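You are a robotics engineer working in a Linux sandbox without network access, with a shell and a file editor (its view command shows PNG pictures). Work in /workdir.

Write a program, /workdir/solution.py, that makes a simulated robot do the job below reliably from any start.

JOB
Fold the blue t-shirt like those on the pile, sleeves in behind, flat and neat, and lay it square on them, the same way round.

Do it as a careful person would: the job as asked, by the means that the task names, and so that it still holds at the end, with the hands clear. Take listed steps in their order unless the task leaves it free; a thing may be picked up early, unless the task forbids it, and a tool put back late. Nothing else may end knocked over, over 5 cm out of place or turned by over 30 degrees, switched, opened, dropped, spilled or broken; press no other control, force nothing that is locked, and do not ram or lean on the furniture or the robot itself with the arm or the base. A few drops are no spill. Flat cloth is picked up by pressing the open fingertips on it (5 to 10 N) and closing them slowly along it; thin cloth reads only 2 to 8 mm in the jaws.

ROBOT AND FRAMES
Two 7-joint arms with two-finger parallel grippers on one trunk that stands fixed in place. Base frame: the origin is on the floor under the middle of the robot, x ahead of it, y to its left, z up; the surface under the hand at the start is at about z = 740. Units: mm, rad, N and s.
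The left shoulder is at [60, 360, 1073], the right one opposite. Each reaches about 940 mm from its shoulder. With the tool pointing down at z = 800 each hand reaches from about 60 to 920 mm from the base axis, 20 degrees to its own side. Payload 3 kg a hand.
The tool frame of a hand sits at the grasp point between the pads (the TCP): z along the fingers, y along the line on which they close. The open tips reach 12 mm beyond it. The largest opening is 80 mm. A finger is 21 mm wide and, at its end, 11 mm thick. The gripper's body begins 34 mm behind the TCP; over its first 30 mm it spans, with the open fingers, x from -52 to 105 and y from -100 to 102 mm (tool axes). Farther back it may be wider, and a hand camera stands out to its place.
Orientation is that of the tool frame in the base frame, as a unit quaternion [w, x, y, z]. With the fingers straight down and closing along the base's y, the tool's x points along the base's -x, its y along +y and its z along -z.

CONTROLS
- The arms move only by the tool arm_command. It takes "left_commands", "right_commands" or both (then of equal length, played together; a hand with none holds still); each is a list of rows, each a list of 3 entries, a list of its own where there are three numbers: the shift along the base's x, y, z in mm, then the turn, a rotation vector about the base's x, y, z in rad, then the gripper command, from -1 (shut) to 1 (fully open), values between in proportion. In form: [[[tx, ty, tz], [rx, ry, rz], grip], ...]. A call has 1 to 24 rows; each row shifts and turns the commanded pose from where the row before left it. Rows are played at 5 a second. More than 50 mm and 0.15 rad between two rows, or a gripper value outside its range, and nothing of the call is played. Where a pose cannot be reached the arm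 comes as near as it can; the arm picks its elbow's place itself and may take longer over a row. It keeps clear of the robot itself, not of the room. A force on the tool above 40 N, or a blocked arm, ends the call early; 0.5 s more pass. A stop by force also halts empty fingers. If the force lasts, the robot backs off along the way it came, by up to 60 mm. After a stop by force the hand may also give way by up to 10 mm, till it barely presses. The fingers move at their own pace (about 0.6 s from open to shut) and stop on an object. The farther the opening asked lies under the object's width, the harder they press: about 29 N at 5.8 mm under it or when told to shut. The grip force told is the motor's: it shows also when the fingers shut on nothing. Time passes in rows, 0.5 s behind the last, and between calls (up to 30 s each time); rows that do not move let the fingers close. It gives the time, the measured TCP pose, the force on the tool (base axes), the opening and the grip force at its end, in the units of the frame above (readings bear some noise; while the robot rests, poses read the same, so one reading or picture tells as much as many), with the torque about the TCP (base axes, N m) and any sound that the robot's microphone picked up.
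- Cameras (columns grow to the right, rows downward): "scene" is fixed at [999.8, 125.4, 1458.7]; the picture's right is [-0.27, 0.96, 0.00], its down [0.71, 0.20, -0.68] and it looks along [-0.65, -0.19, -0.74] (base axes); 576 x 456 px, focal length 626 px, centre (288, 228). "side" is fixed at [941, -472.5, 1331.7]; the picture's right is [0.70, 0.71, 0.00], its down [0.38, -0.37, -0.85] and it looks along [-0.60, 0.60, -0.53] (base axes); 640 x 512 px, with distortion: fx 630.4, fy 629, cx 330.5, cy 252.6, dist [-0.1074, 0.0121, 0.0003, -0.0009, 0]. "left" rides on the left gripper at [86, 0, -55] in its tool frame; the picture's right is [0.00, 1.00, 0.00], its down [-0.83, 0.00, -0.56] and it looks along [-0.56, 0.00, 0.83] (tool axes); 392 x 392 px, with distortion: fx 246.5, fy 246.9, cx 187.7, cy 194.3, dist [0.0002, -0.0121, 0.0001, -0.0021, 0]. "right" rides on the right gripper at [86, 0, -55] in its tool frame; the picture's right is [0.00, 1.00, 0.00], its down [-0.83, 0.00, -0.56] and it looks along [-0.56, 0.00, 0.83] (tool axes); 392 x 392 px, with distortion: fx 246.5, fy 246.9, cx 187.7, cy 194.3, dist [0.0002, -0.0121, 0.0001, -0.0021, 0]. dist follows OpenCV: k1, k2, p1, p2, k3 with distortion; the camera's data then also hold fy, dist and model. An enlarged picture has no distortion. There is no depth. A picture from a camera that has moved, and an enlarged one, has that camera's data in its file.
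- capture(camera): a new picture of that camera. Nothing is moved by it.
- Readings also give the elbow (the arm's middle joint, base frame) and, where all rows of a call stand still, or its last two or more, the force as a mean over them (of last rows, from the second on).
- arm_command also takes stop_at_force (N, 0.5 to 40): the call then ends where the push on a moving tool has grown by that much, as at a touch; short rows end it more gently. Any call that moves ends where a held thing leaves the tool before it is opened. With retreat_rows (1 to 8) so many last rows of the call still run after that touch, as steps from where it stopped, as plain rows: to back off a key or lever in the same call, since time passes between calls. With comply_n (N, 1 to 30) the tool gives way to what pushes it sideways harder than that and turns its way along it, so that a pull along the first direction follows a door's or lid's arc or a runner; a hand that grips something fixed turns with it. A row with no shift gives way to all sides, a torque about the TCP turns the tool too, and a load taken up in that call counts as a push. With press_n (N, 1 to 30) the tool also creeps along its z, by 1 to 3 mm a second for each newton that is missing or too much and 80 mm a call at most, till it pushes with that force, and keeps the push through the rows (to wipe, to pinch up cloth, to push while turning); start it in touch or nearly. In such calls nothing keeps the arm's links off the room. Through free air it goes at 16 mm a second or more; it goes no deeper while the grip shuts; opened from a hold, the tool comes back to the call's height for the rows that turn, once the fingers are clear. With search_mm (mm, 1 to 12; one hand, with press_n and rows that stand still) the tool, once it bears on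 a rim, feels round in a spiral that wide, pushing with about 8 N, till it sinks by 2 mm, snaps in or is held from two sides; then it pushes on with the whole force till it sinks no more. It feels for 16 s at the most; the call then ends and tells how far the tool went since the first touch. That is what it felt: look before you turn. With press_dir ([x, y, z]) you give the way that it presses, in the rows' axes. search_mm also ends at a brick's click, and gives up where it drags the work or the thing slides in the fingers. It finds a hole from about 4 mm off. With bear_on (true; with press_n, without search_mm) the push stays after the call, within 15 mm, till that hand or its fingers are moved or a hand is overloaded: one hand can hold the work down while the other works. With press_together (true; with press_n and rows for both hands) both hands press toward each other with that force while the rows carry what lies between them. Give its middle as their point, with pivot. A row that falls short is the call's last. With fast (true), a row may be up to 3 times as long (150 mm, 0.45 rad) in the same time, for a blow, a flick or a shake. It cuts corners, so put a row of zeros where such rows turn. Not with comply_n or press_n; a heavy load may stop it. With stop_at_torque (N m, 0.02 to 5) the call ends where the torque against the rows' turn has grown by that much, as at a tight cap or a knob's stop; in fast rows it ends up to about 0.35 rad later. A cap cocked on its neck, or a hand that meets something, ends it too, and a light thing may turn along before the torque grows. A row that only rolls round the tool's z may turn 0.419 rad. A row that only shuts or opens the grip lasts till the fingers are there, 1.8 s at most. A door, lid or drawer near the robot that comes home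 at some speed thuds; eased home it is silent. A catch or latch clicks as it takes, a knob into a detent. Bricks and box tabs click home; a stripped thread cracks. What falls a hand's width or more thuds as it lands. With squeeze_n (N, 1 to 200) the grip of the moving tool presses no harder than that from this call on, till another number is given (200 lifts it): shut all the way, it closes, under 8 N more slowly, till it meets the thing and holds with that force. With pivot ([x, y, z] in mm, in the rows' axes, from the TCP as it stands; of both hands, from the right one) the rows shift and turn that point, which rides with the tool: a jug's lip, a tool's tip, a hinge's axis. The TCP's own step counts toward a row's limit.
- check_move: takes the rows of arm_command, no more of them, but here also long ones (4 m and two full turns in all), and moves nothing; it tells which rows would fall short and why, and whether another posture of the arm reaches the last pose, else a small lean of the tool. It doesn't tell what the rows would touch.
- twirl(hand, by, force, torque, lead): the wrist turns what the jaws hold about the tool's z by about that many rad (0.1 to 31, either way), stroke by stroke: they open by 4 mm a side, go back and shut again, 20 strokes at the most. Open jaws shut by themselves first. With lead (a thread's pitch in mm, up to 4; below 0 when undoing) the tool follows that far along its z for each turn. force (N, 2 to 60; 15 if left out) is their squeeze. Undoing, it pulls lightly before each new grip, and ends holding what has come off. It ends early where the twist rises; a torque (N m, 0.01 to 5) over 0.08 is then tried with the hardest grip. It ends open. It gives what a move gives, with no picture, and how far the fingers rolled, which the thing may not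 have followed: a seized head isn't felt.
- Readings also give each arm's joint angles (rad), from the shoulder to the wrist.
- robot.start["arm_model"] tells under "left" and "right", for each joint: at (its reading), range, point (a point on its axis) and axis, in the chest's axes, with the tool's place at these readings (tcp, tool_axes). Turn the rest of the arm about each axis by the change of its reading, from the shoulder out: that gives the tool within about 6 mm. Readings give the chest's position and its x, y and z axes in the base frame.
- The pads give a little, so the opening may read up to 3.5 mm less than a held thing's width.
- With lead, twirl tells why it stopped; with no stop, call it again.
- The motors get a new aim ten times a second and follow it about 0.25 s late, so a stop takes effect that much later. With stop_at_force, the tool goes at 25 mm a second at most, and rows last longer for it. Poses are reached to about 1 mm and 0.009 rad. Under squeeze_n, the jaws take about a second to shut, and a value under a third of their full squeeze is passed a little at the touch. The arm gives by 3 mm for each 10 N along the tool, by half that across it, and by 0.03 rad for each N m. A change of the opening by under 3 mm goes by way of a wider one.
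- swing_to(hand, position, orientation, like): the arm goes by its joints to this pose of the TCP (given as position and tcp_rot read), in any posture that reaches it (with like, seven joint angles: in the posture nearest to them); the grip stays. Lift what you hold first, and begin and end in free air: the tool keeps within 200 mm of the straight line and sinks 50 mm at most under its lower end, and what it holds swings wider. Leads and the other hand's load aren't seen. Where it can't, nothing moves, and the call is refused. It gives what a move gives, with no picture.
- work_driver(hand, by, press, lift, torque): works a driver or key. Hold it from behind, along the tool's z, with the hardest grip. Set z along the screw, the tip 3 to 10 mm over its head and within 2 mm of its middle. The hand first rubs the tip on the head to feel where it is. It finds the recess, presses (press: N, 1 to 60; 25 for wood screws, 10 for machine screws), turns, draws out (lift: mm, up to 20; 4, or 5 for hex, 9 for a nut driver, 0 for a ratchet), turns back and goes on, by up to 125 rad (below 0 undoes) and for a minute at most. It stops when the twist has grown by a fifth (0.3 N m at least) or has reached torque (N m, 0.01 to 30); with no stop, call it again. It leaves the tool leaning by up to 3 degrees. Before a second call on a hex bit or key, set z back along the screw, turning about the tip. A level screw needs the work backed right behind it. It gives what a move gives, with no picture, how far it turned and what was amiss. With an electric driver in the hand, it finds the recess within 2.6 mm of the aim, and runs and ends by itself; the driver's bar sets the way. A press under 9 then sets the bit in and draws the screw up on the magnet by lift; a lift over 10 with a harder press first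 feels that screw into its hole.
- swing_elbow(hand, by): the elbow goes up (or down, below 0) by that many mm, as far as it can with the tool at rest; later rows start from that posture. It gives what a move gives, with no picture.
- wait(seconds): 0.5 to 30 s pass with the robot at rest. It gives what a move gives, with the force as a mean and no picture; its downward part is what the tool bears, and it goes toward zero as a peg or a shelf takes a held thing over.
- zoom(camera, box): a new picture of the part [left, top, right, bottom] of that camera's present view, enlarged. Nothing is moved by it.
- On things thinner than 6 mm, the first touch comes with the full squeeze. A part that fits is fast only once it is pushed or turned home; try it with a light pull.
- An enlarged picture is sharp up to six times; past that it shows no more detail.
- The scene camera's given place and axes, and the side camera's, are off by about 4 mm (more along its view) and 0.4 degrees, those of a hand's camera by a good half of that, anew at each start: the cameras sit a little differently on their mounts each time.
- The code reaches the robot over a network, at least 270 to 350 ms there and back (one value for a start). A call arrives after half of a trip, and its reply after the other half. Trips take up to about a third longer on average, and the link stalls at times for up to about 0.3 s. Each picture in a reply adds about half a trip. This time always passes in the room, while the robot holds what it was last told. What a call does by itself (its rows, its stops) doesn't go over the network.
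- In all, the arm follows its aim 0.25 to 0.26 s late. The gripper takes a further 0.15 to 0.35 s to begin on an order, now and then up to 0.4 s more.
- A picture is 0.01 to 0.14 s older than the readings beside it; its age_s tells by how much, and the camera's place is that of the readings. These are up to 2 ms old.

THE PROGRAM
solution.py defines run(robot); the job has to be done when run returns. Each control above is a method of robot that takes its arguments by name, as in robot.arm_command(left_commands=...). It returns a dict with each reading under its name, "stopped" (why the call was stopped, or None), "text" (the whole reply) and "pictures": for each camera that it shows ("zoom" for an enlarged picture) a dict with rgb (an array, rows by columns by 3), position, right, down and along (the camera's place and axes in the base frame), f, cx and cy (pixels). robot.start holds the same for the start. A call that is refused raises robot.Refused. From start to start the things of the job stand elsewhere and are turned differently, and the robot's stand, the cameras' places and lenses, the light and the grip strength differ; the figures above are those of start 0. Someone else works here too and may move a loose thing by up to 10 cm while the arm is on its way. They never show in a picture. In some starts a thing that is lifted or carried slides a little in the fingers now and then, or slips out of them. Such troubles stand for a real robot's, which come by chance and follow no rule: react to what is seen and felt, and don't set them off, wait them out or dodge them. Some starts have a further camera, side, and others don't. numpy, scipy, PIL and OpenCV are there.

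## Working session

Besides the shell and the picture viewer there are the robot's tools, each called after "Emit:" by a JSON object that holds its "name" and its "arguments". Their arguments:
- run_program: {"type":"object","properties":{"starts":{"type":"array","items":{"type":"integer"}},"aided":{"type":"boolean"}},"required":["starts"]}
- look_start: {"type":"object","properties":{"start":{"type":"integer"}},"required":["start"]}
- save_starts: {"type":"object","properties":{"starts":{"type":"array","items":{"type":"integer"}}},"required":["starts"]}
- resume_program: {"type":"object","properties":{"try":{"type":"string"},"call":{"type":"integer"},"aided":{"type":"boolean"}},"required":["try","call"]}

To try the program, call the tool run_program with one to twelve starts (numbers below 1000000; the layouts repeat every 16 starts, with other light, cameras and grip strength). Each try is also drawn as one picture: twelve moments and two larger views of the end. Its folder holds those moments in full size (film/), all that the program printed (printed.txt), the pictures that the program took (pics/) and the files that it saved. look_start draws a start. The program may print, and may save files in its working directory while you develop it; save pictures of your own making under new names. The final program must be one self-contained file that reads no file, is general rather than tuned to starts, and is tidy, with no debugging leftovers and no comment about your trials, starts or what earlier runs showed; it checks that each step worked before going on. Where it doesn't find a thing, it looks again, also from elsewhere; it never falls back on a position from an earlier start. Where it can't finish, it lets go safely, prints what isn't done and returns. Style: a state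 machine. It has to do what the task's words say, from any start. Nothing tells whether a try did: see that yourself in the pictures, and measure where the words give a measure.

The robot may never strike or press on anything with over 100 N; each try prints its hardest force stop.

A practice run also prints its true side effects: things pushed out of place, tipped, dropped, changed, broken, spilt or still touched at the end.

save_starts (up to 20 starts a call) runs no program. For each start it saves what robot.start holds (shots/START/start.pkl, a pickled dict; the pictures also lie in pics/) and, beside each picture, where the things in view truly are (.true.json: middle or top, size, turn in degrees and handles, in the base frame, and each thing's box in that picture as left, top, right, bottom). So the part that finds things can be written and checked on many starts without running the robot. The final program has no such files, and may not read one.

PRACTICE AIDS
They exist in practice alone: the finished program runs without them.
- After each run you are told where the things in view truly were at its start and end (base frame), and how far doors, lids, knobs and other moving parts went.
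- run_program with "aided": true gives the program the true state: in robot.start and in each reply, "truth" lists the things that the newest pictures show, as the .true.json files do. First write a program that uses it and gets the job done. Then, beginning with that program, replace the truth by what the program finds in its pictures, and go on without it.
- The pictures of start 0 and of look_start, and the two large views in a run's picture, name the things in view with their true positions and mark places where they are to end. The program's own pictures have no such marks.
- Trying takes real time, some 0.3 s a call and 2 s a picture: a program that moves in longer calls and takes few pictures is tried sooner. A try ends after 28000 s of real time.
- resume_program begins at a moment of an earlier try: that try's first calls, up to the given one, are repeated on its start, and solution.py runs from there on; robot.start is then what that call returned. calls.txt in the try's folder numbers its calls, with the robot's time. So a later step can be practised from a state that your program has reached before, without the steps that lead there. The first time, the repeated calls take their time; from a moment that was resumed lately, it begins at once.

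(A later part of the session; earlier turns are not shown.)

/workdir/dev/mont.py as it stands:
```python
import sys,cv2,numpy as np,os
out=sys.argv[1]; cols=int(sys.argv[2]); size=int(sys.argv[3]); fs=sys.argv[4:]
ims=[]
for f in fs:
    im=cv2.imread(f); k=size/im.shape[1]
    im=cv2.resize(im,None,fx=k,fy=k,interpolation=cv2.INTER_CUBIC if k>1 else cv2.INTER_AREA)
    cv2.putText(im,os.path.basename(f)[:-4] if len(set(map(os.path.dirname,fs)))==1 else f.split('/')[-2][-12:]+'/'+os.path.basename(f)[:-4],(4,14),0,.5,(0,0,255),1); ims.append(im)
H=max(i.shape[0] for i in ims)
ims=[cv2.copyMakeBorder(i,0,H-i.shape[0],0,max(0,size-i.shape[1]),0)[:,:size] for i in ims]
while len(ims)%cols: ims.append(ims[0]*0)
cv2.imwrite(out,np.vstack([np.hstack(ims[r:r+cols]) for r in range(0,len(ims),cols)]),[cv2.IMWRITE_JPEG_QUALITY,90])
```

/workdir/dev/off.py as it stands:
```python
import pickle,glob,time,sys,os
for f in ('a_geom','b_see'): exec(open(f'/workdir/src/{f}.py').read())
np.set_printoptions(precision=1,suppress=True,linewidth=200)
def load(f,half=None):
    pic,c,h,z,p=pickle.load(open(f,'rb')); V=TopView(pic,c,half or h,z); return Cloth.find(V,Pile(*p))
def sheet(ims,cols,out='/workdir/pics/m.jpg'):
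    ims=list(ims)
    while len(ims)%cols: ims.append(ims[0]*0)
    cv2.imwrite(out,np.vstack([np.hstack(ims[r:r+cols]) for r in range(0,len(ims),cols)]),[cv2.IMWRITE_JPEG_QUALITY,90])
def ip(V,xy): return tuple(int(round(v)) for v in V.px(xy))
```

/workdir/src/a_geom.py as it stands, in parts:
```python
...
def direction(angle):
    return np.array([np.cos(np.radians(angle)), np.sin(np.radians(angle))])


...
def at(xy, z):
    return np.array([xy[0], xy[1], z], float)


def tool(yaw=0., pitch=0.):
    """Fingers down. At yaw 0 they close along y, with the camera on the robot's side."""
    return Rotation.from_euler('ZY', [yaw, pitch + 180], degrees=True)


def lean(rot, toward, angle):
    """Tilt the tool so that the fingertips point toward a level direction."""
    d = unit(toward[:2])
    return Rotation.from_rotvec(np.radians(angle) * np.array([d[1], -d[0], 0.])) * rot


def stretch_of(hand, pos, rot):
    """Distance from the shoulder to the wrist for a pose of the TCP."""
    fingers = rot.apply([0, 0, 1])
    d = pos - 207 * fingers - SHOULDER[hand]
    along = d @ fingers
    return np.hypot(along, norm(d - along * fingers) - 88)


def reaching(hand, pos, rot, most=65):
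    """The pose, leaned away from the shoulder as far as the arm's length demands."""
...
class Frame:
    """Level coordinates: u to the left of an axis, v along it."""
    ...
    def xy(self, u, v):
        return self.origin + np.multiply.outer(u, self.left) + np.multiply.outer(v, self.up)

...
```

```bash
cd /workdir; cat src/b_see.py; cat dev/cfg.py dev/wrap.py
```

```text
# -------------------------------------------------------------- perception

def project(pic, points):
    """Pixel coordinates of points in a picture; negative where they are out of view."""
    d = points - pic['position']
    z = d @ pic['along']
    x, y = d @ pic['right'] / z, d @ pic['down'] / z
    r2 = x * x + y * y
    if 'dist' in pic:
        k1, k2, p1, p2, k3 = pic['dist']
        gain = 1 + r2 * (k1 + r2 * (k2 + r2 * k3))
        x, y = (x * gain + 2 * p1 * x * y + p2 * (r2 + 2 * x * x),
                y * gain + 2 * p2 * x * y + p1 * (r2 + 2 * y * y))
    ahead = (z > 0) & (r2 < 1.6)
    return (np.where(ahead, pic['cx'] + pic['f'] * x, -9),
            np.where(ahead, pic['cy'] + pic.get('fy', pic['f']) * y, -9))


def clear_of_fingers(pic, points):
    """Which points a hand camera sees past its own open fingers."""
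    d = points - pic['position']
    z = d @ pic['along']
    return (d @ pic['down'] < .26 * z) | ((np.abs(d @ pic['right']) < .28 * z) & (d @ pic['down'] < .74 * z))


class TopView:
    """A hand camera's picture projected onto a level plane: x up, y to the left."""

    def __init__(self, pic, centre, half, z=TABLE + 6, res=1.):
        self.pic, self.centre, self.z, self.res = pic, np.array(centre[:2], float), z, res
        self.size = int(2 * half / res)
        self.grid = self.xy(np.dstack(np.meshgrid(np.arange(self.size), np.arange(self.size))))
        points = np.dstack([self.grid, np.full(self.grid.shape[:2], z)])
        col, row = project(pic, points)
        rows, cols = pic['rgb'].shape[:2]
        self.seen = (col > 1) & (col < cols - 2) & (row > 1) & (row < rows - 2) & clear_of_fingers(pic, points)
        self.rgb = cv2.remap(np.ascontiguousarray(pic['rgb']), col.astype('f'), row.astype('f'), cv2.INTER_CUBIC)
        smooth = cv2.GaussianBlur(self.rgb.astype('f'), (0, 0), .8) + 4
        self.blueness = np.log(smooth[..., 2] / smooth[..., 0])
        self.shade = np.log(self.rgb[..., 1:].astype('f').sum(-1) + 8)
        self.blue = (self.blueness > .42) & self.seen

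    def xy(self, px):
        return self.centre - (np.asarray(px, float)[..., ::-1] - self.size / 2) * self.res

    def px(self, xy):
        return ((self.centre - np.asarray(xy, float)) / self.res + self.size / 2)[..., ::-1]

    def sample(self, image, xy):
        px = self.px(xy)
        return ndi.map_coordinates(np.asarray(image, 'f'), [px[..., 1], px[..., 0]], order=1)

    def silhouette(self, corners):
        """The region that a convex body with these corners covers in this view."""
        eye = self.pic['position']
        cast = eye[:2] + (corners[:, :2] - eye[:2]) * ((self.z - eye[2]) / (corners[:, 2:] - eye[2]))
        region = np.zeros(self.blue.shape, 'u1')
        cv2.fillConvexPoly(region, cv2.convexHull(self.px(cast).round().astype('i4')), 1)
        return region > 0


class Pile(Frame):
    """The pile's middle, the way to its collars, and the height of its top."""

    def __init__(self, origin, up, top, score=1.):
        super().__init__(origin, up)
        self.top, self.score = top, score

    def corners(self, margin):
        u, v = FOLDED_WIDTH / 2 + margin, FOLDED_LENGTH / 2 + margin
        return np.array([at(self.xy(a * u, b * v), z) for a in (1, -1) for b in (1, -1) for z in (TABLE, self.top)])


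def folded_pattern(u, v):
    """How blue a folded shirt is about its middle: 1 on the cloth, -1 on its print and around it."""
    outside = np.maximum(np.abs(u) - FOLDED_WIDTH / 2, np.abs(v) - FOLDED_LENGTH / 2)
    on_print = np.hypot(u, v + PRINT_TO_MIDDLE) < PRINT_RADIUS
    return np.where(outside > 22, 0., np.where((outside > 0) | on_print, -1., 1.))


def find_pile(view):
    """The best match of a folded shirt in a top view; its score is 1 for a perfect one."""
    signs = np.where(view.blue, 1., -1.).astype('f') * view.seen
    step = max(1, round(4 / view.res))
    coarse = np.ascontiguousarray(signs[::step, ::step])
    offsets = -np.dstack(np.mgrid[-44:45, -44:45]) * step * view.res
    best = (-1., None)
    for yaw in range(0, 360, 6):
        pattern = folded_pattern(*Frame([0, 0], direction(yaw)).uv(offsets)).astype('f')
        match = cv2.filter2D(coarse, -1, pattern, borderType=cv2.BORDER_CONSTANT) / np.abs(pattern).sum()
        _, score, _, px = cv2.minMaxLoc(match)
        if score > best[0]:
            best = score, np.r_[view.xy(np.array(px) * step), yaw]
    u, v = (a.ravel() for a in np.mgrid[-120:121:3., -135:136:3.])
    pattern = folded_pattern(u, v)
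    soft = cv2.GaussianBlur(signs, (0, 0), 3 / view.res)

    def mismatch(p):
        return -view.sample(soft, Frame(p[:2], direction(p[2])).xy(u, v)) @ pattern / np.abs(pattern).sum()

    fit = minimize(mismatch, best[1], method='Nelder-Mead',
                   options={'initial_simplex': best[1] + np.r_[np.zeros((1, 3)), 4 * np.eye(3)], 'xatol': .2})
    return Pile(fit.x[:2], direction(fit.x[2]), view.z, -fit.fun)


def find_print(view, guess, within):
    """The whole ball print near a guess: a frame at its middle that points to the collar, or None."""
    half = int((PRINT_RADIUS + 16) / view.res)
    r = np.hypot(*np.mgrid[-half:half + 1, -half:half + 1]) * view.res
    disc, ring = r < PRINT_RADIUS - 4, np.abs(r - PRINT_RADIUS - 9) < 6
    pattern = (.5 * ring / ring.sum() - .5 * disc / disc.sum()).astype('f')
    match = cv2.filter2D(np.where(view.blue, 1., -1.).astype('f'), -1, pattern)
    _, score, _, px = cv2.minMaxLoc(np.where(norm(view.grid - guess.origin) < within, match, -1))
    if score < .6:
        return None
    middle = view.xy(px)
    white = np.percentile(view.shade[norm(view.grid - middle) < PRINT_RADIUS - 4], 80)
    dark = np.clip(white - view.shade - .5, 0, .6) * ~view.blue + 1e-6
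    for _ in range(2):
        patch = norm(view.grid - middle) < 23
        middle = np.average(view.grid[patch], 0, dark[patch])
    patches = np.abs(norm(view.grid - middle) - 39) < 11
    angles = np.radians(heading((view.grid[patches] - middle).T))
    yaw = np.degrees(np.angle(dark[patches] @ np.exp(5j * angles))) / 5
    return Frame(middle, direction(guess.yaw + wrap(yaw - guess.yaw, 72)))


def free_run(view, start, way, across, cloth):
    """How far the bare table runs from a row of points, for each of them."""
    steps = np.arange(0, 800, view.res)
    xy = start + across[:, None, None] * left_of(way) + steps[None, :, None] * way
    known = (view.sample(view.seen, xy) > .99) & (view.sample(cloth, xy) < .01)
    change = np.zeros(known.shape)
    for image, weight in ((view.shade, 1.), (view.blueness, 1.)):
        line = ndi.gaussian_filter(view.sample(image, xy), 1)
        change += weight * np.abs(np.roll(line, -2, 1) - np.roll(line, 2, 1))
    edges = ndi.binary_erosion(known, np.ones((3, 7)), border_value=0) & (change > .16)
    return np.where(edges.any(1), steps[edges.argmax(1)], np.nan)


class Cloth:
    """The shirt as seen from above: its outline, its corners and its stitched edges."""

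    def __init__(self, view, mask):
        self.view, self.mask = view, mask
        self.points = view.grid[mask]
        self.middle = self.points.mean(0)
        self.area = len(self.points) * view.res ** 2
        self.outline = self._trace()
        self.stitched = self._stitching() > .045
        before = self.outline - np.roll(self.outline, 12, 0)
        after = np.roll(self.outline, -12, 0) - self.outline
        self.turn = wrap(heading(after.T) - heading(before.T))
        self.corners = np.flatnonzero((self.turn > 35) & (self.turn == ndi.maximum_filter1d(self.turn, 17, mode='wrap')))

    @classmethod
    def find(cls, view, pile):
        """The largest piece of blue cloth beside the pile, or None."""
        blue = ndi.binary_opening(view.blue & ~view.silhouette(pile.corners(14)), iterations=2)
        labels, count = ndi.label(blue)
        sizes = ndi.sum(blue, labels, range(1, count + 1)) * view.res ** 2
        if count == 0 or sizes.max() < 2500:
            return None
        return cls(view, ndi.binary_fill_holes(labels == 1 + sizes.argmax()))

    def _trace(self):
        """The outline, counter-clockwise, with a point every 2 mm."""
        contours = cv2.findContours(self.mask.astype('u1'), cv2.RETR_EXTERNAL, cv2.CHAIN_APPROX_NONE)[0]
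        loop = self.view.xy(max(contours, key=len)[:, 0])
        loop = np.r_[loop, loop[:1]]
        run = np.r_[0, np.cumsum(norm(np.diff(loop, axis=0)))]
        line = np.stack([np.interp(np.arange(0, run[-1], 2.), run, loop[:, k]) for k in (0, 1)], 1)
        line = ndi.gaussian_filter1d(line, 1, axis=0, mode='wrap')
        following = np.roll(line, -1, 0)
        return line if np.sum(line[:, 0] * following[:, 1] - line[:, 1] * following[:, 0]) > 0 else line[::-1]

    def _stitching(self):
        """For each outline point, the depth of a dark line that runs just inside it."""
        tangent = np.roll(self.outline, -6, 0) - np.roll(self.outline, 6, 0)
        inward = left_of(tangent.T).T / (norm(tangent)[:, None] + 1e-9)
        shade = self.view.sample(self.view.shade, self.outline[:, None] + np.arange(7, 27.)[:, None] * inward[:, None])
        shade = ndi.gaussian_filter1d(shade, 5, axis=0, mode='wrap')
        return (np.minimum(shade[:, :-8], shade[:, 8:]) - shade[:, 4:-4]).max(1)

    def whole(self):
        """Whether all of it is in the picture."""
        return bool(self.view.sample(ndi.binary_erosion(self.view.seen, iterations=3), self.outline).min() > .5)

    def extreme(self, way):
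        return self.outline[np.argmax(self.outline @ way)]

    def farthest_from(self, xy):
        return self.outline[np.argmax(norm(self.outline - xy))]

    def grip_at(self, tip, inset=16):
        """A point just inside a tip of the outline, and the way from the tip to it."""
        way = unit(self.points[norm(self.points - tip) < 45].mean(0) - tip)
        return tip + inset * way, way

    def sewn_edges(self, shortest, longest):
        """The straight stitched edges of such a length, the best first, as indices of their two corners."""
        found, count = [], len(self.outline)
        for i in self.corners:
            for j in self.corners:
                arc = np.arange(i, i + (j - i) % count + 1) % count
                chord = self.outline[j] - self.outline[i]
                length = norm(chord)
                if not shortest < length < longest or 2 * len(arc) > 1.15 * length:
                    continue
                bow = np.abs((self.outline[arc] - self.outline[i]) @ left_of(unit(chord))).max()
                sewn = self.stitched[arc].mean()
                if sewn > .55 and bow < 30:
                    found.append((sewn - bow / 100 + length / 200, i, j))
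        return [edge[1:] for edge in sorted(found, reverse=True)]

    def sewn_corners(self):
        """The corners: those of the hem first, then those of the cuffs."""
        sewn = ndi.uniform_filter1d(self.stitched.astype(float), 41, mode='wrap')
        rank = sewn + np.minimum(self.turn, 90) / 150
        rank[[corner for cuff in self.sewn_edges(60, 110) for corner in cuff]] -= .4
        return self.outline[self.corners[np.argsort(-rank[self.corners])]]

    def hem(self):
        """The two corners of the hem, counter-clockwise, if it lies free and straight."""
        edges = self.sewn_edges(.76 * SHIRT_WIDTH, 1.11 * SHIRT_WIDTH)
        return self.outline[list(edges[0])] if edges else None

    def print_area(self):
        """How much of the white print shows."""
        inside = ndi.binary_erosion(self.mask, iterations=4)
        bright = self.view.shade > np.median(self.view.shade[inside]) + .35
        return np.sum(inside & bright & ~self.view.blue) * self.view.res ** 2

    def axis(self, frame, along, edges, slack=30):
        """The frame moved so that the long edges come to lie at the given values of u, or None."""
        for _ in range(2):
            u, v = frame.uv(self.outline)
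            lines = []
            for edge in edges:
                near = (v > along[0]) & (v < along[1]) & (np.abs(u - edge) < slack)
                if near.sum() < (along[1] - along[0]) / 4:
                    return None
                lines.append(np.polyfit(v[near], u[near] - edge, 1))
            slope, offset = np.mean(lines, 0)
            frame = Frame(frame.xy(offset, 0), frame.up + slope * frame.left)
        return frame

    def extent(self, frame, along=(-np.inf, np.inf), across=(-np.inf, np.inf)):
        """Least and greatest u, then least and greatest v, of the cloth within a window."""
        u, v = frame.uv(self.points)
        inside = (v > along[0]) & (v < along[1]) & (u > across[0]) & (u < across[1])
        if inside.sum() < 20:
            return np.zeros(4)
        return np.r_[np.percentile(u[inside], [.2, 99.8]), np.percentile(v[inside], [.2, 99.8])]





STATES = 'survey inspect choose hang spread lay_by_hem unroll fold_side check_side fold_half slide check_pile'.split()
LIMIT = (400, 3000)
EQ = dict(up=([(-45, 85), (-125, 170)],) * 2, down=([(-122, 130), (-80, 65), (-40, 35), (-6, 14)],) * 2)
VARIANT = dict(w=82, across=False, opening=45, press=8, lift=22, **EQ)
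VARIANTS = {3: dict(shove=(-30, 0), across=True), 0: dict(across=True), 1: dict(), 12: dict(opening=56, press=11, lift=30)}


# ===================== development wrapper =====================
import time, pickle, traceback
LOG = open('log.txt', 'w')
def log(*a): print(*a, file=LOG, flush=True)
np.set_printoptions(precision=1, suppress=True, linewidth=200)
LAY = {0: (415, (638, -418)), 1: (315, (528, -537)), 2: (365, (634, -333)), 3: (215, (442, -407)), 4: (315, (650, -462)), 5: (315, (557, -387)), 6: (265, (531, -309)), 7: (215, (420, -481)), 8: (365, (691, -393)), 9: (215, (536, -556)), 10: (215, (456, -452)), 11: (215, (400, -426)), 12: (315, (642, -536)), 13: (415, (608, -470)), 14: (215, (505, -407)), 15: (315, (538, -277))}
DEV = {'n': 0, 'state': '', 't0': time.time()}
def tag(kind):
    DEV['n'] += 1; return f"p{DEV['n']:02d}_{kind}"
def patch(cls, name):
    def deco(f):
        old = getattr(cls, name)
        def new(self, *a, **k): return f(old, self, *a, **k)
        new.__name__ = name; setattr(cls, name, new)
    return deco
@patch(Arms, 'play')
def _(old, s, rows, **k):
    t = time.time()
    try: return old(s, rows, **k)
    finally:
        L = s.reading
        log(f"   [{L['t']:.1f} r{time.time()-t:.0f}] n={len(next(iter(rows.values())))} {(L['stopped'] or '')[:90]}", *[f"{h[0]}:{np.round(L[h+'_position']).astype(int)} e={np.array(L[h+'_position'])-s.pose[h][0]} w={L[h+'_gripper_width']} F={L[h+'_ft_force']} q={np.array(L[h+'_joint angles'])}" for h in rows], *[f'{k}:{v}' for k, v in L.items() if 'reach' in k or 'sound' in k or 'clear' in k])
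        if DEV['state'] != 'end' and (L['t'] > LIMIT[0] or time.time() - DEV['t0'] > LIMIT[1]): raise SystemError('limit')
@patch(Arms, 'swing')
def _(old, s, hand, pos, rot):
    try: return old(s, hand, pos, rot)
    finally: log('   SWING', hand, pos, s.reading['t'], np.array(s.reading[hand + '_joint angles']), s.reading.get('stopped'))
@patch(Arms, 'can')
def _(old, s, route):
    r = old(s, route)
    if not r: log('   cannot', {h: np.array([p for p, _ in w]).round().tolist() for h, w in route.items()}, DEV.get('check', 'bodies')[:300]); DEV.pop('check', 0)
    return r
@patch(Arms, 'press_pinch')
def _(old, s, hand, pose, opening):
    mark({hand: pose}, opening); return old(s, hand, pose, opening)
@patch(Arms, 'pinch')
def _(old, s, grips, opening):
    mark(grips, opening); return old(s, grips, opening)
def mark(grips, opening):
    if 'im' in DEV:
        name, V, im = DEV['im']
        for p, r in grips.values():
            for sg in (1, -1):
                q = [V.px((p + r.apply([x, sg * y, 12]))[:2]) for x, y in ((-10, opening / 2), (10, opening / 2), (10, opening / 2 + 11), (-10, opening / 2 + 11))]
                cv2.polylines(im, [np.array(q).round().astype('i4')], True, (0, 0, 255), 1)
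        cv2.imwrite(name + '.jpg', im)
@patch(Job, 'look')
def _(old, s, *a, **k):
    c = old(s, *a, **k); name = tag('look'); V = c.view
    pickle.dump((V.pic, V.centre, V.size * V.res / 2, V.z, (s.pile.origin, s.pile.up, s.pile.top)), open(name + '.pkl', 'wb'))
    W = TopView(V.pic, V.centre, 300, V.z); im = W.rgb[:, :, ::-1].copy()
    cv2.putText(im, f"{DEV['state']} t={s.arms.reading['t']:.0f} a={c.area/1000:.0f}", (5, 590), 0, .9, (0, 255, 0), 2)
    DEV['im'] = name, W, im; cv2.imwrite(name + '.jpg', im)
    log('  ', name, 'area', c.area, 'print', c.print_area(), 'mid', c.middle, 'ext', s.frame and c.extent(s.frame))
    return c
def snap(s, cam, kind):
    pic = s.arms.robot.capture(camera=cam)['pictures'][cam]; name = tag(kind)
    cv2.imwrite(name + '.jpg', pic['rgb'][:, :, ::-1]); pickle.dump(pic, open(name + '.pkl', 'wb'))
if hasattr(Job, 'at_hang'):
    @patch(Job, 'at_hang')
    def _(old, s):
        mid = np.mean([s.arms.pose[h][0] for h in HANDS if s.arms.grip[h] < 0], 0); mid[2] = (mid[2] + TABLE) / 2
        for cam in ('side', 'scene'):
            pic = s.arms.robot.start['pictures'].get(cam)
            if pic is None: continue
            c, r = project(pic, mid); H, W = pic['rgb'].shape[:2]; h = 170
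            if cam == 'side' and not (60 < c < W - 60 and 60 < r < H - 60): continue
            c, r = np.clip(c, h, W - h), np.clip(r, h, H - h)
            im = s.arms.robot.zoom(camera=cam, box=[int(c - h), int(r - h), int(c + h), int(r + h)])['pictures']['zoom']['rgb']
            cv2.imwrite(tag('hang') + '.jpg', im[:, :, ::-1]); break
@patch(Job, 'look_at_pile')
def _(old, s, *a, **k):
    r = old(s, *a, **k); log('   pile', s.pile.origin, round(s.pile.yaw, 1), round(s.pile.score, 2)); return r
@patch(Job, 'seen_packet')
def _(old, s, view, ball):
    name = tag('packet'); pickle.dump(view.pic, open(name + '.pkl', 'wb')); im = view.rgb[:, :, ::-1].copy()
    for F, c in ((s.pile, (0, 255, 0)), (s.packet, (0, 255, 255))):
        for a, b in ((1, 1), (1, -1), (-1, -1), (-1, 1)): cv2.circle(im, tuple(int(v) for v in view.px(F.xy(88 * a, 110 * b))), 2, c, -1)
    DEV['im'] = name, view, im; cv2.imwrite(name + '.jpg', im)
    log('  ', name, 'ball' if ball else 'NO BALL', 'offset', s.offset, 'now', np.array(s.pile.uv(s.packet.origin)), round(s.packet.yaw - s.pile.yaw, 1))
@patch(Job, 'finish')
def _(old, s):
    DEV['state'] = 'end'
    for yaw, pitch in ((55, -15), (-70, -15)):
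        R = tool(yaw + s.pile.yaw / 2, pitch); p = at(s.pile.origin, 785) - 300 * R.apply([-0.5617, 0, 0.8274]) - R.apply(CAMERA_IN_TOOL)
        try: s.arms.travel({'right': (p + [0, 0, 30], R)}); snap(s, 'right', 'end')
        except Trouble as e: log(e)
    return old(s)
@patch(Job, 'recover')
def _(old, s, trouble):
    log('TROUBLE', trouble); return old(s, trouble)
for _n in STATES:
    def _f(old, s, *a, _n=_n):
        log(_n.upper(), f"t={s.arms.reading['t']:.0f}", *([s.edge, s.near, s.far, s.centre_y, s.pile.origin, s.pile.yaw] if _n == 'choose' and DEV['n'] < 2 else []))
        if _n not in ('inspect', 'choose') and not _n.startswith('check'): DEV['state'] = _n
        return old(s, *a)
    if hasattr(Job, _n): patch(Job, _n)(_f)
def run(robot):
    cm = robot.check_move
    def check(**k):
        r = cm(**k); DEV['check'] = r['text']; return r
    robot.check_move = check
    job = Job(robot); DEV['job'] = job
    @patch(Job, 'choose')
    def _(old, s):
        if 'k' not in DEV:
            DEV['k'] = min(LAY, key=lambda k: np.linalg.norm(np.array(LAY[k][1]) - [5, -3] - s.pile.origin) + abs(LAY[k][0] - s.edge))
            VARIANT.update(VARIANTS.get(DEV['k'], {})); log('layout', DEV['k'], VARIANT)
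        return old(s)
    try: job.run()
    except SystemError: log('LIMIT')
    except Exception: log(traceback.format_exc()); raise
```

```bash
cd /workdir; cat dev/t8.py; cat dev/k3.py; cat dev/mk.sh; cat dev/sum.sh; ls runs | tail -20; ls shots/12 shots/12/pics 2>/dev/null; cat shots/12/pics/000_scene.true.json 2>/dev/null | head -60
```

```text
exec(open('/workdir/dev/off.py').read())
top=pickle.load(open('dev/top.pkl','rb'))
def need(F,most,lim):
    best=None
    for cost in range(0,400,5):
        for dv in range(0,-125,-5):
            d=cost+1.5*dv
            if d<0 or d>140: continue
            ok=True; leans=[]
            for v,z in ((105,782+200),(-84,782+28)):
                p=at(F.xy(66+d,v+dv),z); R0=lean(tool(F.yaw-90),-F.left,12)
                for a in range(most+1):
                    if stretch_of('left',p,lean(R0,p-SHOULDER['left'],a))<lim: break
                else: ok=False;break
                leans.append(a)
            if ok: return d,dv,leans
for k,t in top.items():
    F=Frame(t['centre'][:2],direction(t['yaw']+90))
    print(k,t['centre'][:2],t['yaw']+90,need(F,30,700),need(F,45,700),need(F,60,705))

YAW = {0: -9.0, 1: 8.0, 2: -22.0, 3: -5.0, 4: 11.0, 5: 24.0, 6: -10.0, 7: -9.0, 8: 19.0, 9: 17.0, 10: -17.0, 11: -8.0, 12: 2.0, 13: 7.0, 14: -9.0, 15: -11.0}
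def run(robot):
    cm = robot.check_move
    def check(**k):
        r = cm(**k); DEV['check'] = r['text']; return r
    robot.check_move = check
    job = Job(robot); arms = job.arms; DEV['state'] = 'end'
    class Stop(Exception): pass
    def stop(*a): raise Stop()
    arms.pinch = stop; job.look_at_pile = lambda: None
    for k, (x0, p) in LAY.items():
        near = max(x0 + 70, 370); yc = np.clip(p[1] + 390, 0, 180)
        job.frame = Frame([near + 200, yc], direction(-3)); job.pile = Pile(p, direction(YAW[k]), 782.)
        log('CASE', k)
        try: job.fold_half()
        except Stop: log('  ok', job.offset)
        except Trouble as e: log('  FAIL', e)
cd /workdir; cat src/*.py dev/cfg.py dev/wrap.py > solution.py; python3 -m py_compile solution.py
for d in /workdir/runs/$1*; do echo == $d; grep -v "^   \[" $d/log.txt | grep -v "INSPECT\|CHOOSE t=[0-9]*$\|^CHECK\|^layout" | sed 's/cannot {.*}/cannot/; s/ area / a /; s/\.0 print/ print/' | cut -c1-${2:-170}; done
010_start3
010_start4
010_start7
011_start3
012_start1
013_start7
014_start0
014_start1
014_start3
014_start7
015_start3
016_start0
016_start1
016_start3
016_start7
017_start3
018_start0
018_start1
018_start12
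018_start3
shots/12:
pics
start.pkl

shots/12/pics:
000_left.json
000_left.png
000_left.true.json
000_right.json
000_right.png
000_right.true.json
000_scene.json
000_scene.png
000_scene.true.json
000_side.json
000_side.png
000_side.true.json
{"time_s": 0.0, "things": [{"name": "blue t-shirt", "centre": [602.0, -151.0, 762.0], "corners": [[492.0, -173.0, 755.0], [610.0, -246.0, 756.0], [707.0, -115.0, 750.0], [542.0, -37.0, 745.0]], "top_z": 805.0, "box": [143, 328, 324, 456]}, {"name": "folded blue t-shirt", "centre": [642.0, -536.0, 771.0], "size": [189.0, 229.0, 21.0], "yaw": -88.0, "tilt": 0, "foot_top_z": [761.0, 782.0]}, {"name": "folded blue t-shirt", "centre": [652.0, -531.0, 750.0], "size": [189.0, 229.0, 21.0], "yaw": -90.0, "tilt": 0, "foot_top_z": [738.0, 762.0], "box": [0, 335, 9, 360]}]}
```

```bash
cd /workdir; python3 dev/mont.py pics/m.jpg 4 450 shots/12/pics/*scene.png shots/9/pics/*scene.png shots/0/pics/*scene.png shots/8/pics/*scene.png shots/1/pics/*scene.png shots/13/pics/*scene.png shots/4/pics/*scene.png shots/10/pics/*scene.png; ls pics/m.jpg
```

```text
pics/m.jpg
```

View /workdir/pics/m.jpg

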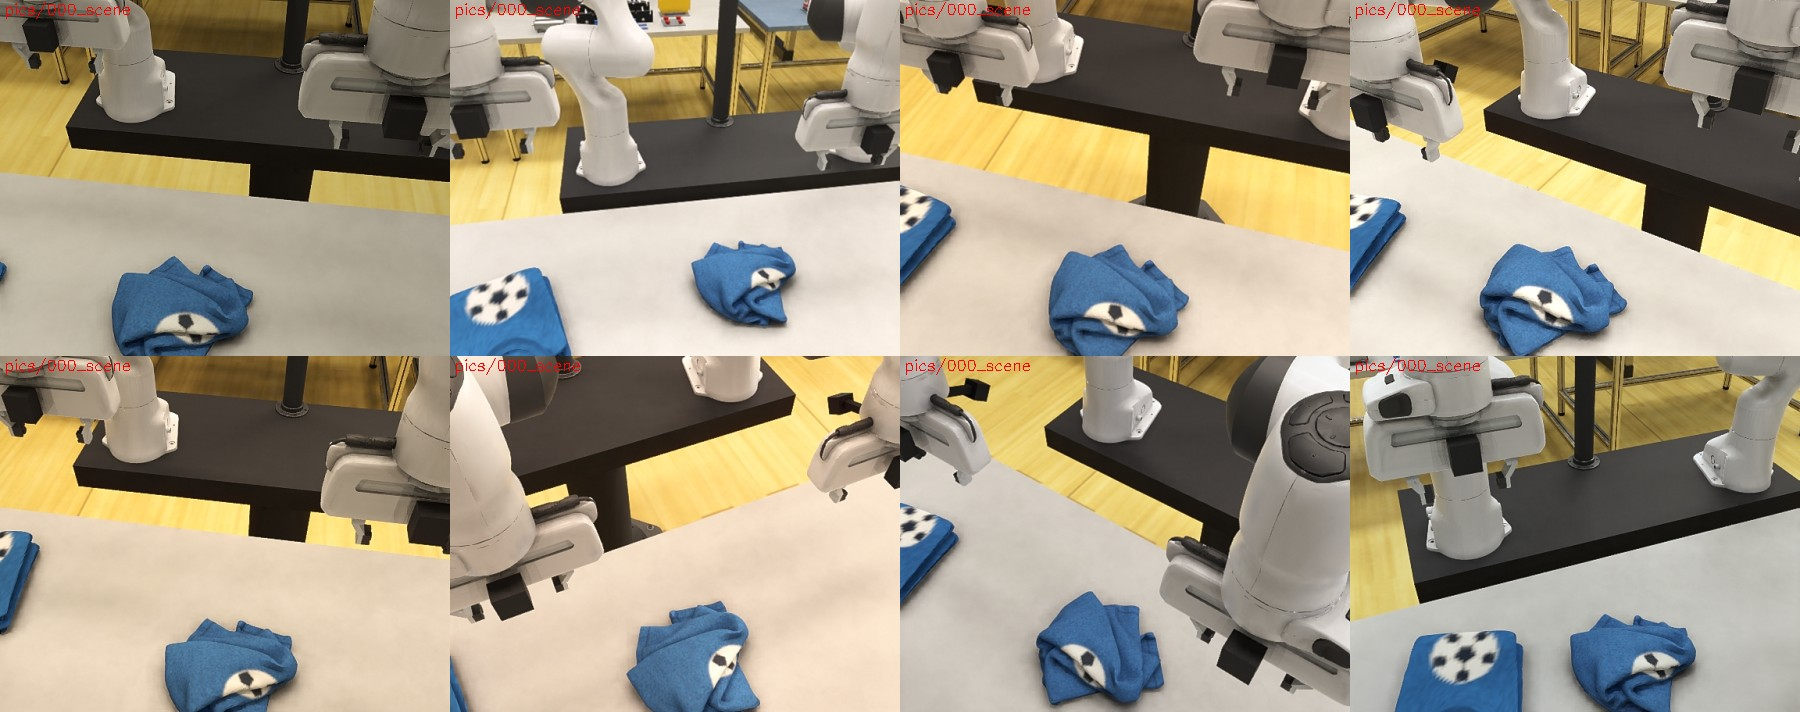

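```bash
cd /workdir; cat dev/off.py; cat > dev/t9.py <<'E'
exec(open('/workdir/dev/off.py').read())
top=pickle.load(open('dev/top.pkl','rb'))
def need(F,most,lim=698):
    for d in range(0,500,10):
        ok=True
        for v,z in ((108,782+240),(105,982),(-87,782+28)):
            p=at(F.xy(63+d,v),z); R0=lean(tool(F.yaw-90),-F.left,19)
            if stretch_of('left',*reaching('left',p,R0,most))>=lim: ok=False
        if ok: return d, F.xy(d,0).round().tolist()
for k,t in top.items():
    F=Frame(t['centre'][:2],direction(t['yaw']+90))
    print(k,t['centre'][:2],t['yaw']+90,*[need(F,m) for m in (15,25,35,46)])
E
python3 dev/t9.py; grep -n "^   \[" runs/018_start3/log.txt | tail -22 | cut -c1-330; cat runs/018_start3/printed.txt | head
```

```text
import pickle,glob,time,sys,os
for f in ('a_geom','b_see'): exec(open(f'/workdir/src/{f}.py').read())
np.set_printoptions(precision=1,suppress=True,linewidth=200)
def load(f,half=None):
    pic,c,h,z,p=pickle.load(open(f,'rb')); V=TopView(pic,c,half or h,z); return Cloth.find(V,Pile(*p))
def sheet(ims,cols,out='/workdir/pics/m.jpg'):
    ims=list(ims)
    while len(ims)%cols: ims.append(ims[0]*0)
    cv2.imwrite(out,np.vstack([np.hstack(ims[r:r+cols]) for r in range(0,len(ims),cols)]),[cv2.IMWRITE_JPEG_QUALITY,90])
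def ip(V,xy): return tuple(int(round(v)) for v in V.px(xy))
0 [638.0, -418.0] -9.0 (360, [694.0, -62.0]) (270, [680.0, -151.0]) (210, [671.0, -211.0]) (180, [666.0, -240.0])
1 [528.0, -537.0] 8.0 (140, [509.0, -398.0]) (120, [511.0, -418.0]) (100, [514.0, -438.0]) (90, [515.0, -448.0])
2 [634.0, -333.0] -22.0 None None None (280, [739.0, -73.0])
3 [442.0, -407.0] -5.0 (0, [442.0, -407.0]) (0, [442.0, -407.0]) (0, [442.0, -407.0]) (0, [442.0, -407.0])
4 [650.0, -462.0] 11.0 (170, [618.0, -295.0]) (140, [623.0, -325.0]) (120, [627.0, -344.0]) (110, [629.0, -354.0])
5 [557.0, -387.0] 24.0 (0, [557.0, -387.0]) (0, [557.0, -387.0]) (0, [557.0, -387.0]) (0, [557.0, -387.0])
6 [531.0, -309.0] -10.0 (0, [531.0, -309.0]) (0, [531.0, -309.0]) (0, [531.0, -309.0]) (0, [531.0, -309.0])
7 [420.0, -481.0] -9.0 (90, [434.0, -392.0]) (50, [428.0, -432.0]) (30, [425.0, -451.0]) (10, [422.0, -471.0])
8 [691.0, -393.0] 19.0 (120, [652.0, -280.0]) (90, [662.0, -308.0]) (70, [668.0, -327.0]) (60, [671.0, -336.0])
9 [536.0, -556.0] 17.0 (130, [498.0, -432.0]) (110, [504.0, -451.0]) (90, [510.0, -470.0]) (90, [510.0, -470.0])
10 [456.0, -452.0] -17.0 (150, [500.0, -309.0]) (100, [485.0, -356.0]) (60, [474.0, -395.0]) (40, [468.0, -414.0])
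11 [400.0, -426.0] -8.0 (0, [400.0, -426.0]) (0, [400.0, -426.0]) (0, [400.0, -426.0]) (0, [400.0, -426.0])
12 [642.0, -536.0] 2.0 (300, [632.0, -236.0]) (260, [633.0, -276.0]) (230, [634.0, -306.0]) (220, [634.0, -316.0])
13 [608.0, -470.0] 7.0 (160, [589.0, -311.0]) (130, [592.0, -341.0]) (110, [595.0, -361.0]) (100, [596.0, -371.0])
14 [505.0, -407.0] -9.0 (80, [518.0, -328.0]) (40, [511.0, -367.0]) (20, [508.0, -387.0]) (0, [505.0, -407.0])
15 [538.0, -277.0] -11.0 (0, [538.0, -277.0]) (0, [538.0, -277.0]) (0, [538.0, -277.0]) (0, [538.0, -277.0])
92:   [203.2 r4] n=8  l:[525  70 804] e=[-0.4  2.4  1.4] w=50.1 F=[-0.2, 0.0, 0.3] q=[-0.2  0.6  0.6  2.3 -0.   0.3 -1.3] r:[514 -57 800] e=[-0.4  0.4 -2.3] w=49.6 F=[0.7, -0.2, 1.2] q=[ 0.2  0.5  0.4  2.3  0.4  0.2 -1.4]
93:   [204.9 r11] n=4  l:[525  69 758] e=[-0.2  1.2  3.2] w=50.1 F=[-0.1, -0.2, 2.9] q=[-0.1  0.7  0.5  2.3 -0.1  0.2 -1.3] r:[513 -57 758] e=[-0.7  0.9  2.5] w=49.6 F=[-0.6, -0.7, 7.0] q=[ 0.2  0.6  0.4  2.3  0.4  0.1 -1.4]
94:   [211.7 r88] n=3  l:[525  69 765] e=[-0.4  1.3  1.3] w=4.6 F=[-0.2, 0.1, -0.3] q=[-0.1  0.7  0.6  2.3 -0.1  0.2 -1.3] r:[513 -57 762] e=[-0.7  0.4 -1. ] w=5.1 F=[-0.1, -0.1, -0.2] q=[ 0.2  0.6  0.4  2.3  0.4  0.1 -1.4]
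95:   [216.0 r53] n=15  l:[ 550 -352 1023] e=[-0.3  0.5  0.8] w=4.5 F=[0.0, 0.6, 0.0] q=[ 0.6  1.   0.6  1.  -0.3  0.8 -0.7] r:[ 541 -478 1021] e=[ 0.7 -0.5 -1.4] w=5.1 F=[-0.1, 0.7, -0.5] q=[-0.3 -0.1 -0.   2.3  0.4  1.  -2. ]
96:   [219.8 r46] n=11  l:[ 355 -334  812] e=[-1.7  1.9  1.6] w=4.5 F=[0.9, 0.0, 0.8] q=[ 0.7  0.9  0.5  1.5 -0.4  0.5 -0.3] r:[ 344 -462  809] e=[-1.1 -0.3 -0.7] w=5.1 F=[0.4, 0.0, 0.2] q=[-0.3  0.  -0.1  2.9  0.8  0.4 -2.6]
97:   [221.8 r25] n=3  l:[ 355 -334  856] e=[-0.9  2.1  0.7] w=36.0 F=[0.8, -0.6, -0.9] q=[ 0.7  0.9  0.5  1.6 -0.4  0.5 -0.3] r:[ 345 -462  854] e=[-0.4 -0.4 -1.1] w=35.9 F=[-0.4, -0.1, 0.1] q=[-0.3 -0.2 -0.1  2.9  0.6  0.6 -2.4]
99:   [224.7 r3] n=10  r:[ 489 -404 1057] e=[0.1 1.2 0. ] w=79.7 F=[-0.4, -0.1, -1.1] q=[-0.6 -0.1  0.5  2.2  0.   1.4 -0.1] l:[ 520  521 1030] e=[-0.5  0.6  0.5] w=79.6 F=[0.1, -0.8, 0.6] q=[-0.5 -0.1  0.2  2.3  0.   0.9 -0.4]
102:   [227.9 r18] n=4  r:[ 438 -461  814] e=[-0.7  1.5 -1.9] w=44.8 F=[0.0, 0.5, -0.4] q=[-0.6  0.2  0.3  2.7 -0.2  0.3 -0.1]
103:   [230.4 r35] n=8  r:[ 438 -460  803] e=[ -0.2   2.  -12.7] w=44.8 F=[0.1, 0.7, 7.4] q=[-0.6  0.2  0.3  2.7 -0.3  0.2 -0. ]
104:   [234.2 r71] n=3  r:[ 438 -460  810] e=[ 0.5  0.1 -1.3] w=8.8 F=[-0.8, 0.8, 1.1] q=[-0.6  0.2  0.3  2.7 -0.2  0.3 -0.1]
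105:   [236.1 r64] n=5  r:[ 430 -508  803] e=[ 1.3 -0.2 -0.6] w=8.6 F=[-0.2, -1.0, 4.3] q=[-0.7  0.2  0.3  2.7 -0.2  0.2 -0.1]
106:   [238.8 r51] n=3  r:[ 430 -508  847] e=[ 0.8 -0.7 -1.8] w=44.6 F=[0.2, -0.5, -0.2] q=[-0.7  0.1  0.3  2.7 -0.1  0.4 -0.3]
108:   [240.6 r5] n=4  r:[ 487 -435 1054] e=[ 1.2  0.3 -3. ] w=79.8 F=[0.1, -0.1, 0.6] q=[-0.6 -0.1  0.4  2.2 -0.   1.4 -0.2] l:[ 519  521 1030] e=[-0.7  1.2  0.1] w=79.6 F=[0.1, -0.2, 0.4] q=[-0.5 -0.1  0.2  2.3  0.   0.9 -0.4]
111:   [243.0 r5] n=4  r:[ 458 -386  815] e=[ 0.3  0.1 -0.9] w=45.0 F=[-0.1, 0.1, 0.9] q=[-0.6  0.2  0.5  2.7 -0.3  0.3  0.4]
112:   [245.5 r32] n=8  r:[ 458 -387  803] e=[  0.6  -0.2 -13.1] w=45.0 F=[-0.5, -0.8, 6.8] q=[-0.6  0.2  0.4  2.7 -0.4  0.2  0.5]
113:   [248.5 r50] n=3  r:[ 457 -387  808] e=[-0.9 -0.7 -2.8] w=6.6 F=[-0.6, -1.3, 1.4] q=[-0.6  0.2  0.4  2.7 -0.3  0.3  0.4]
114:   [250.2 r26] n=4  r:[ 441 -364  804] e=[ 0.4 -0.5  0. ] w=6.6 F=[0.5, -0.3, 6.3] q=[-0.6  0.2  0.5  2.8 -0.4  0.2  0.4]
115:   [253.1 r41] n=3  r:[ 441 -365  846] e=[-0.4 -0.8 -3.5] w=45.0 F=[0.0, -0.2, 0.3] q=[-0.7  0.   0.7  2.8 -0.   0.3  0.1]
117:   [254.8 r4] n=4  r:[ 484 -436 1055] e=[-1.9  0.  -2.2] w=79.8 F=[0.2, -0.1, 0.1] q=[-0.7 -0.1  0.5  2.2 -0.   1.4 -0.2] l:[ 520  521 1030] e=[-0.4  1.2 -0.1] w=79.6 F=[0.2, -0.3, 0.2] q=[-0.5 -0.1  0.2  2.3  0.   0.9 -0.4]
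119:   [257.6 r2] n=5  r:[ 356 -538  978] e=[-0.4  0.2 -1.9] w=79.8 F=[0.3, -0.5, -0.3] q=[-0.6 -0.5 -0.   2.8  0.3  0.8 -1.8]
120:   [261.1 r3] n=9  r:[ 396 -313  977] e=[ 0.6 -0.7 -3.3] w=79.8 F=[0.8, -0.7, -0.3] q=[-0.8 -1.   1.1  2.8  0.8  1.   0.9]
122:   [265.6 r2] n=6  l:[ 519  521 1030] e=[-0.9  1.4 -0.2] w=79.6 F=[0.1, 0.4, 0.8] q=[-0.5 -0.1  0.2  2.3  0.   0.9 -0.4] r:[ 520 -520 1028] e=[-0.2 -0.1 -2.1] w=79.8 F=[0.3, 0.3, 0.0] q=[-0.3 -0.1  0.   2.3  0.   0.9 -0.3]
```

```bash
cd /workdir; python3 -c "
import pickle
s=pickle.load(open('shots/12/start.pkl','rb'))
for h in ('left','right'):
    print(h,s['arm_model'][h])
"; grep -n "cannot" runs/018_start1/log.txt | sed 's/cannot {.*}/cannot/' | cut -c1-420 | head -20; grep -n -B6 -m1 "FOLD_HALF" -A6 runs/018_start1/log.txt | cut -c1-330
```

```text
left {'at': [0.3838, -0.01833, 0.12217, 2.09178, 0.00244, 1.06797, 0.5051], 'range': [[-2.86234, 2.86234], [-1.72788, 1.72788], [-2.86234, 2.86234], [0.10472, 3.03687], [-2.86234, 2.86234], [-0.57596, 3.12414], [-3.64774, 2.07694]], 'point': [[60.0, 360.0, 0.0], [60.0, 360.0, 0.0], [54.6, 362.2, 315.9], [126.8, 322.2, 317.4], [456.0, 140.1, 204.7], [456.0, 140.1, 204.7], [533.0, 97.5, 97.7]], 'axis': [[0.0, 0.0, -1.0], [0.3745, 0.9272, 0.0], [0.017, -0.0069, -0.9998], [0.4846, 0.8747, 0.0022], [-0.767, 0.4237, 0.4819], [0.4836, 0.8753, 0.0], [-0.0001, 0.0, 1.0]], 'slides': [False, False, False, False, False, False, False], 'tcp': [533.0, 97.5, -2.3], 'tool_axes': [[-1.0, -0.0003, -0.0001], [-0.0003, 1.0, 0.0], [0.0001, 0.0, -1.0]]}
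right {'at': [-0.00803, -0.68242, 0.07784, 2.75064, 0.05585, 1.0725, 0.02513], 'range': [[-2.86234, 2.86234], [-1.72788, 1.72788], [-2.86234, 2.86234], [0.10472, 3.03687], [-2.86234, 2.86234], [-0.57596, 3.12414], [-3.64774, 2.07694]], 'point': [[60.0, -360.0, 0.0], [60.0, -360.0, 0.0], [-139.3, -358.4, 245.2], [-75.4, -352.5, 297.1], [301.0, -338.2, 186.0], [301.0, -338.2, 186.0], [389.0, -336.0, 79.0]], 'axis': [[0.0, 0.0, 1.0], [0.0081, 1.0, 0.0], [-0.6306, 0.0051, 0.7761], [-0.0522, 0.9974, -0.049], [0.8781, 0.0225, -0.4779], [-0.0256, 0.9997, 0.0], [0.0, 0.0, -1.0]], 'slides': [False, False, False, False, False, False, False], 'tcp': [389.0, -336.0, -21.0], 'tool_axes': [[-1.0, -0.0004, 0.0], [-0.0004, 1.0, 0.0], [0.0, 0.0, -1.0]]}
96:   cannot left hand would fall short: row 7, 8, 9, 10, 11, 12 (row 7: joint 1 at its end (1 is at the shoulder); short by 94.0 mm and 0.017 rad; another posture of the arm reaches the last pose)
97:   cannot left hand would fall short: row 7, 8, 9, 10, 11, 12 (row 7: joint 1 at its end (1 is at the shoulder); short by 117.0 mm and 0.017 rad; another posture of the arm reaches the last pose)
98:   cannot left hand would fall short: row 7, 8, 9, 10, 11, 12 (row 7: joint 1 at its end (1 is at the shoulder); short by 99.0 mm and 0.017 rad; another posture of the arm reaches the last pose)
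99:   cannot left hand would fall short: row 7, 8, 9, 10, 11, 12 (row 7: joint 1 at its end (1 is at the shoulder); short by 121.0 mm and 0.035 rad; another posture of the arm reaches the last pose)
100:   cannot left hand would fall short: row 7, 8, 9, 10, 11, 12 (row 7: joint 1 at its end (1 is at the shoulder); short by 87.0 mm and 0.017 rad; another posture of the arm reaches the last pose)
101:   cannot left hand would fall short: row 7, 8, 9, 10, 11, 12 (row 7: joint 1 at its end (1 is at the shoulder); short by 110.0 mm and 0.017 rad; another posture of the arm reaches the last pose)
102:   cannot left hand would fall short: row 7, 8, 9, 10, 11, 12 (row 7: joint 1 at its end (1 is at the shoulder); short by 92.0 mm and 0.017 rad; another posture of the arm reaches the last pose)
103:   cannot left hand would fall short: row 7, 8, 9, 10, 11, 12 (row 7: joint 1 at its end (1 is at the shoulder); short by 116.0 mm and 0.017 rad; another posture of the arm reaches the last pose)
104:   cannot left hand would fall short: row 7, 8, 9, 10, 11, 12 (row 7: joint 1 at its end (1 is at the shoulder); short by 82.0 mm and 0.017 rad; another posture of the arm reaches the last pose)
105:   cannot left hand would fall short: row 7, 8, 9, 10, 11, 12 (row 7: joint 1 at its end (1 is at the shoulder); short by 103.0 mm and 0.035 rad; another posture of the arm reaches the last pose)
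106:   cannot left hand would fall short: row 7, 8, 9, 10, 11, 12 (row 7: joint 1 at its end (1 is at the shoulder); short by 98.0 mm and 0.017 rad; another posture of the arm reaches the last pose)
107:   cannot left hand would fall short: row 7, 8, 9, 10, 11, 12 (row 7: joint 1 at its end (1 is at the shoulder); short by 121.0 mm and 0.017 rad; another posture of the arm reaches the last pose)
86-CHECK_SIDE t=174
87-   [176.4 r2] n=7  l:[367 -43 921] e=[0. 0. 0.] w=80.1 F=[-0.6, 0.7, -0.9] q=[0.7 0.1 0.2 2.3 0.  0.7 0.9] r:[ 644 -117  891] e=[0. 0. 0.] w=79.7 F=[0.4, -0.2, -0.6] q=[ 0.7  0.5 -0.4  1.9  0.3  0.8  0.2] left hand out of reach, approached as far as the arm can:row 2 (row 2: the arm would meet the other arm; short by 3.0 mm a
88-   SWING left [ 555.8    0.  1225.8] 180.8 [0.5 0.4 0.1 1.2 0.1 1.8 0.6] None
89-   SWING right [ 520. -520. 1030.] 183.5 [-0.3 -0.1 -0.   2.3  0.   0.9 -0.3] None
90-   [186.1 r2] n=2  l:[ 508   14 1261] e=[-0.2 -2.6 -0.5] w=80.1 F=[0.5, -0.3, -0.6] q=[0.5 0.3 0.1 1.2 0.2 1.9 0.6] r:[ 521 -520 1031] e=[ 1.3 -0.5  0.7] w=79.7 F=[0.0, -0.1, 0.0] q=[-0.3 -0.1 -0.   2.3  0.   0.9 -0.3]
91-   p10_look area 61071.0 print 5255.0 mid [486.5  19.5] ext [ -89.1   70.7 -251.9  154.6]
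92:FOLD_HALF t=186
93-   [190.0 r3] n=7  r:[ 577 -534 1058] e=[1.9 0.4 0.7] w=79.7 F=[0.4, 0.6, 0.3] q=[-0.3  0.2  0.   1.8 -0.1  1.5 -0.3] l:[ 522  524 1032] e=[1.5 4.4 2.5] w=80.1 F=[0.0, -0.2, -0.2] q=[ 0.1 -0.1 -0.4  2.3 -0.1  0.9 -0.3]
94-   pile [ 524.5 -537.4] 8.2 0.82
95-   [193.2 r3] n=3  l:[ 522  524 1033] e=[2.  4.3 2.7] w=80.1 F=[0.3, 0.5, -0.3] q=[ 0.1 -0.1 -0.4  2.3 -0.1  0.9 -0.3] r:[ 520 -519 1030] e=[ 0.4  1.1 -0.1] w=79.7 F=[-0.1, -0.7, 0.7] q=[-0.3 -0.1 -0.   2.3 -0.   0.9 -0.3]
96-   cannot {'left': [[473.0, 83.0, 950.0], [473.0, 83.0, 802.0], [473.0, 83.0, 755.0], [503.0, 84.0, 863.0], [563.0, 87.0, 988.0], [579.0, -64.0, 1022.0], [594.0, -220.0, 1022.0], [609.0, -370.0, 1022.0], [606.0, -371.0, 982.0], [527.0, -382.0, 907.0], [443.0, -395.0, 830.0], [416.0, -398.0, 810.0]], 'right': [[478.0, -43.0, 9
97-   cannot {'left': [[473.0, 83.0, 950.0], [473.0, 83.0, 802.0], [473.0, 83.0, 755.0], [503.0, 84.0, 863.0], [563.0, 87.0, 988.0], [579.0, -64.0, 1022.0], [594.0, -220.0, 1022.0], [609.0, -370.0, 1022.0], [606.0, -371.0, 982.0], [527.0, -382.0, 907.0], [443.0, -395.0, 830.0], [416.0, -398.0, 810.0]], 'right': [[478.0, -43.0, 9
98-   cannot {'left': [[473.0, 83.0, 950.0], [473.0, 83.0, 802.0], [473.0, 83.0, 755.0], [503.0, 84.0, 863.0], [563.0, 87.0, 988.0], [576.0, -68.0, 1022.0], [589.0, -227.0, 1022.0], [601.0, -382.0, 1022.0], [598.0, -382.0, 982.0], [519.0, -394.0, 907.0], [435.0, -406.0, 830.0], [408.0, -410.0, 810.0]], 'right': [[478.0, -43.0, 9
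```

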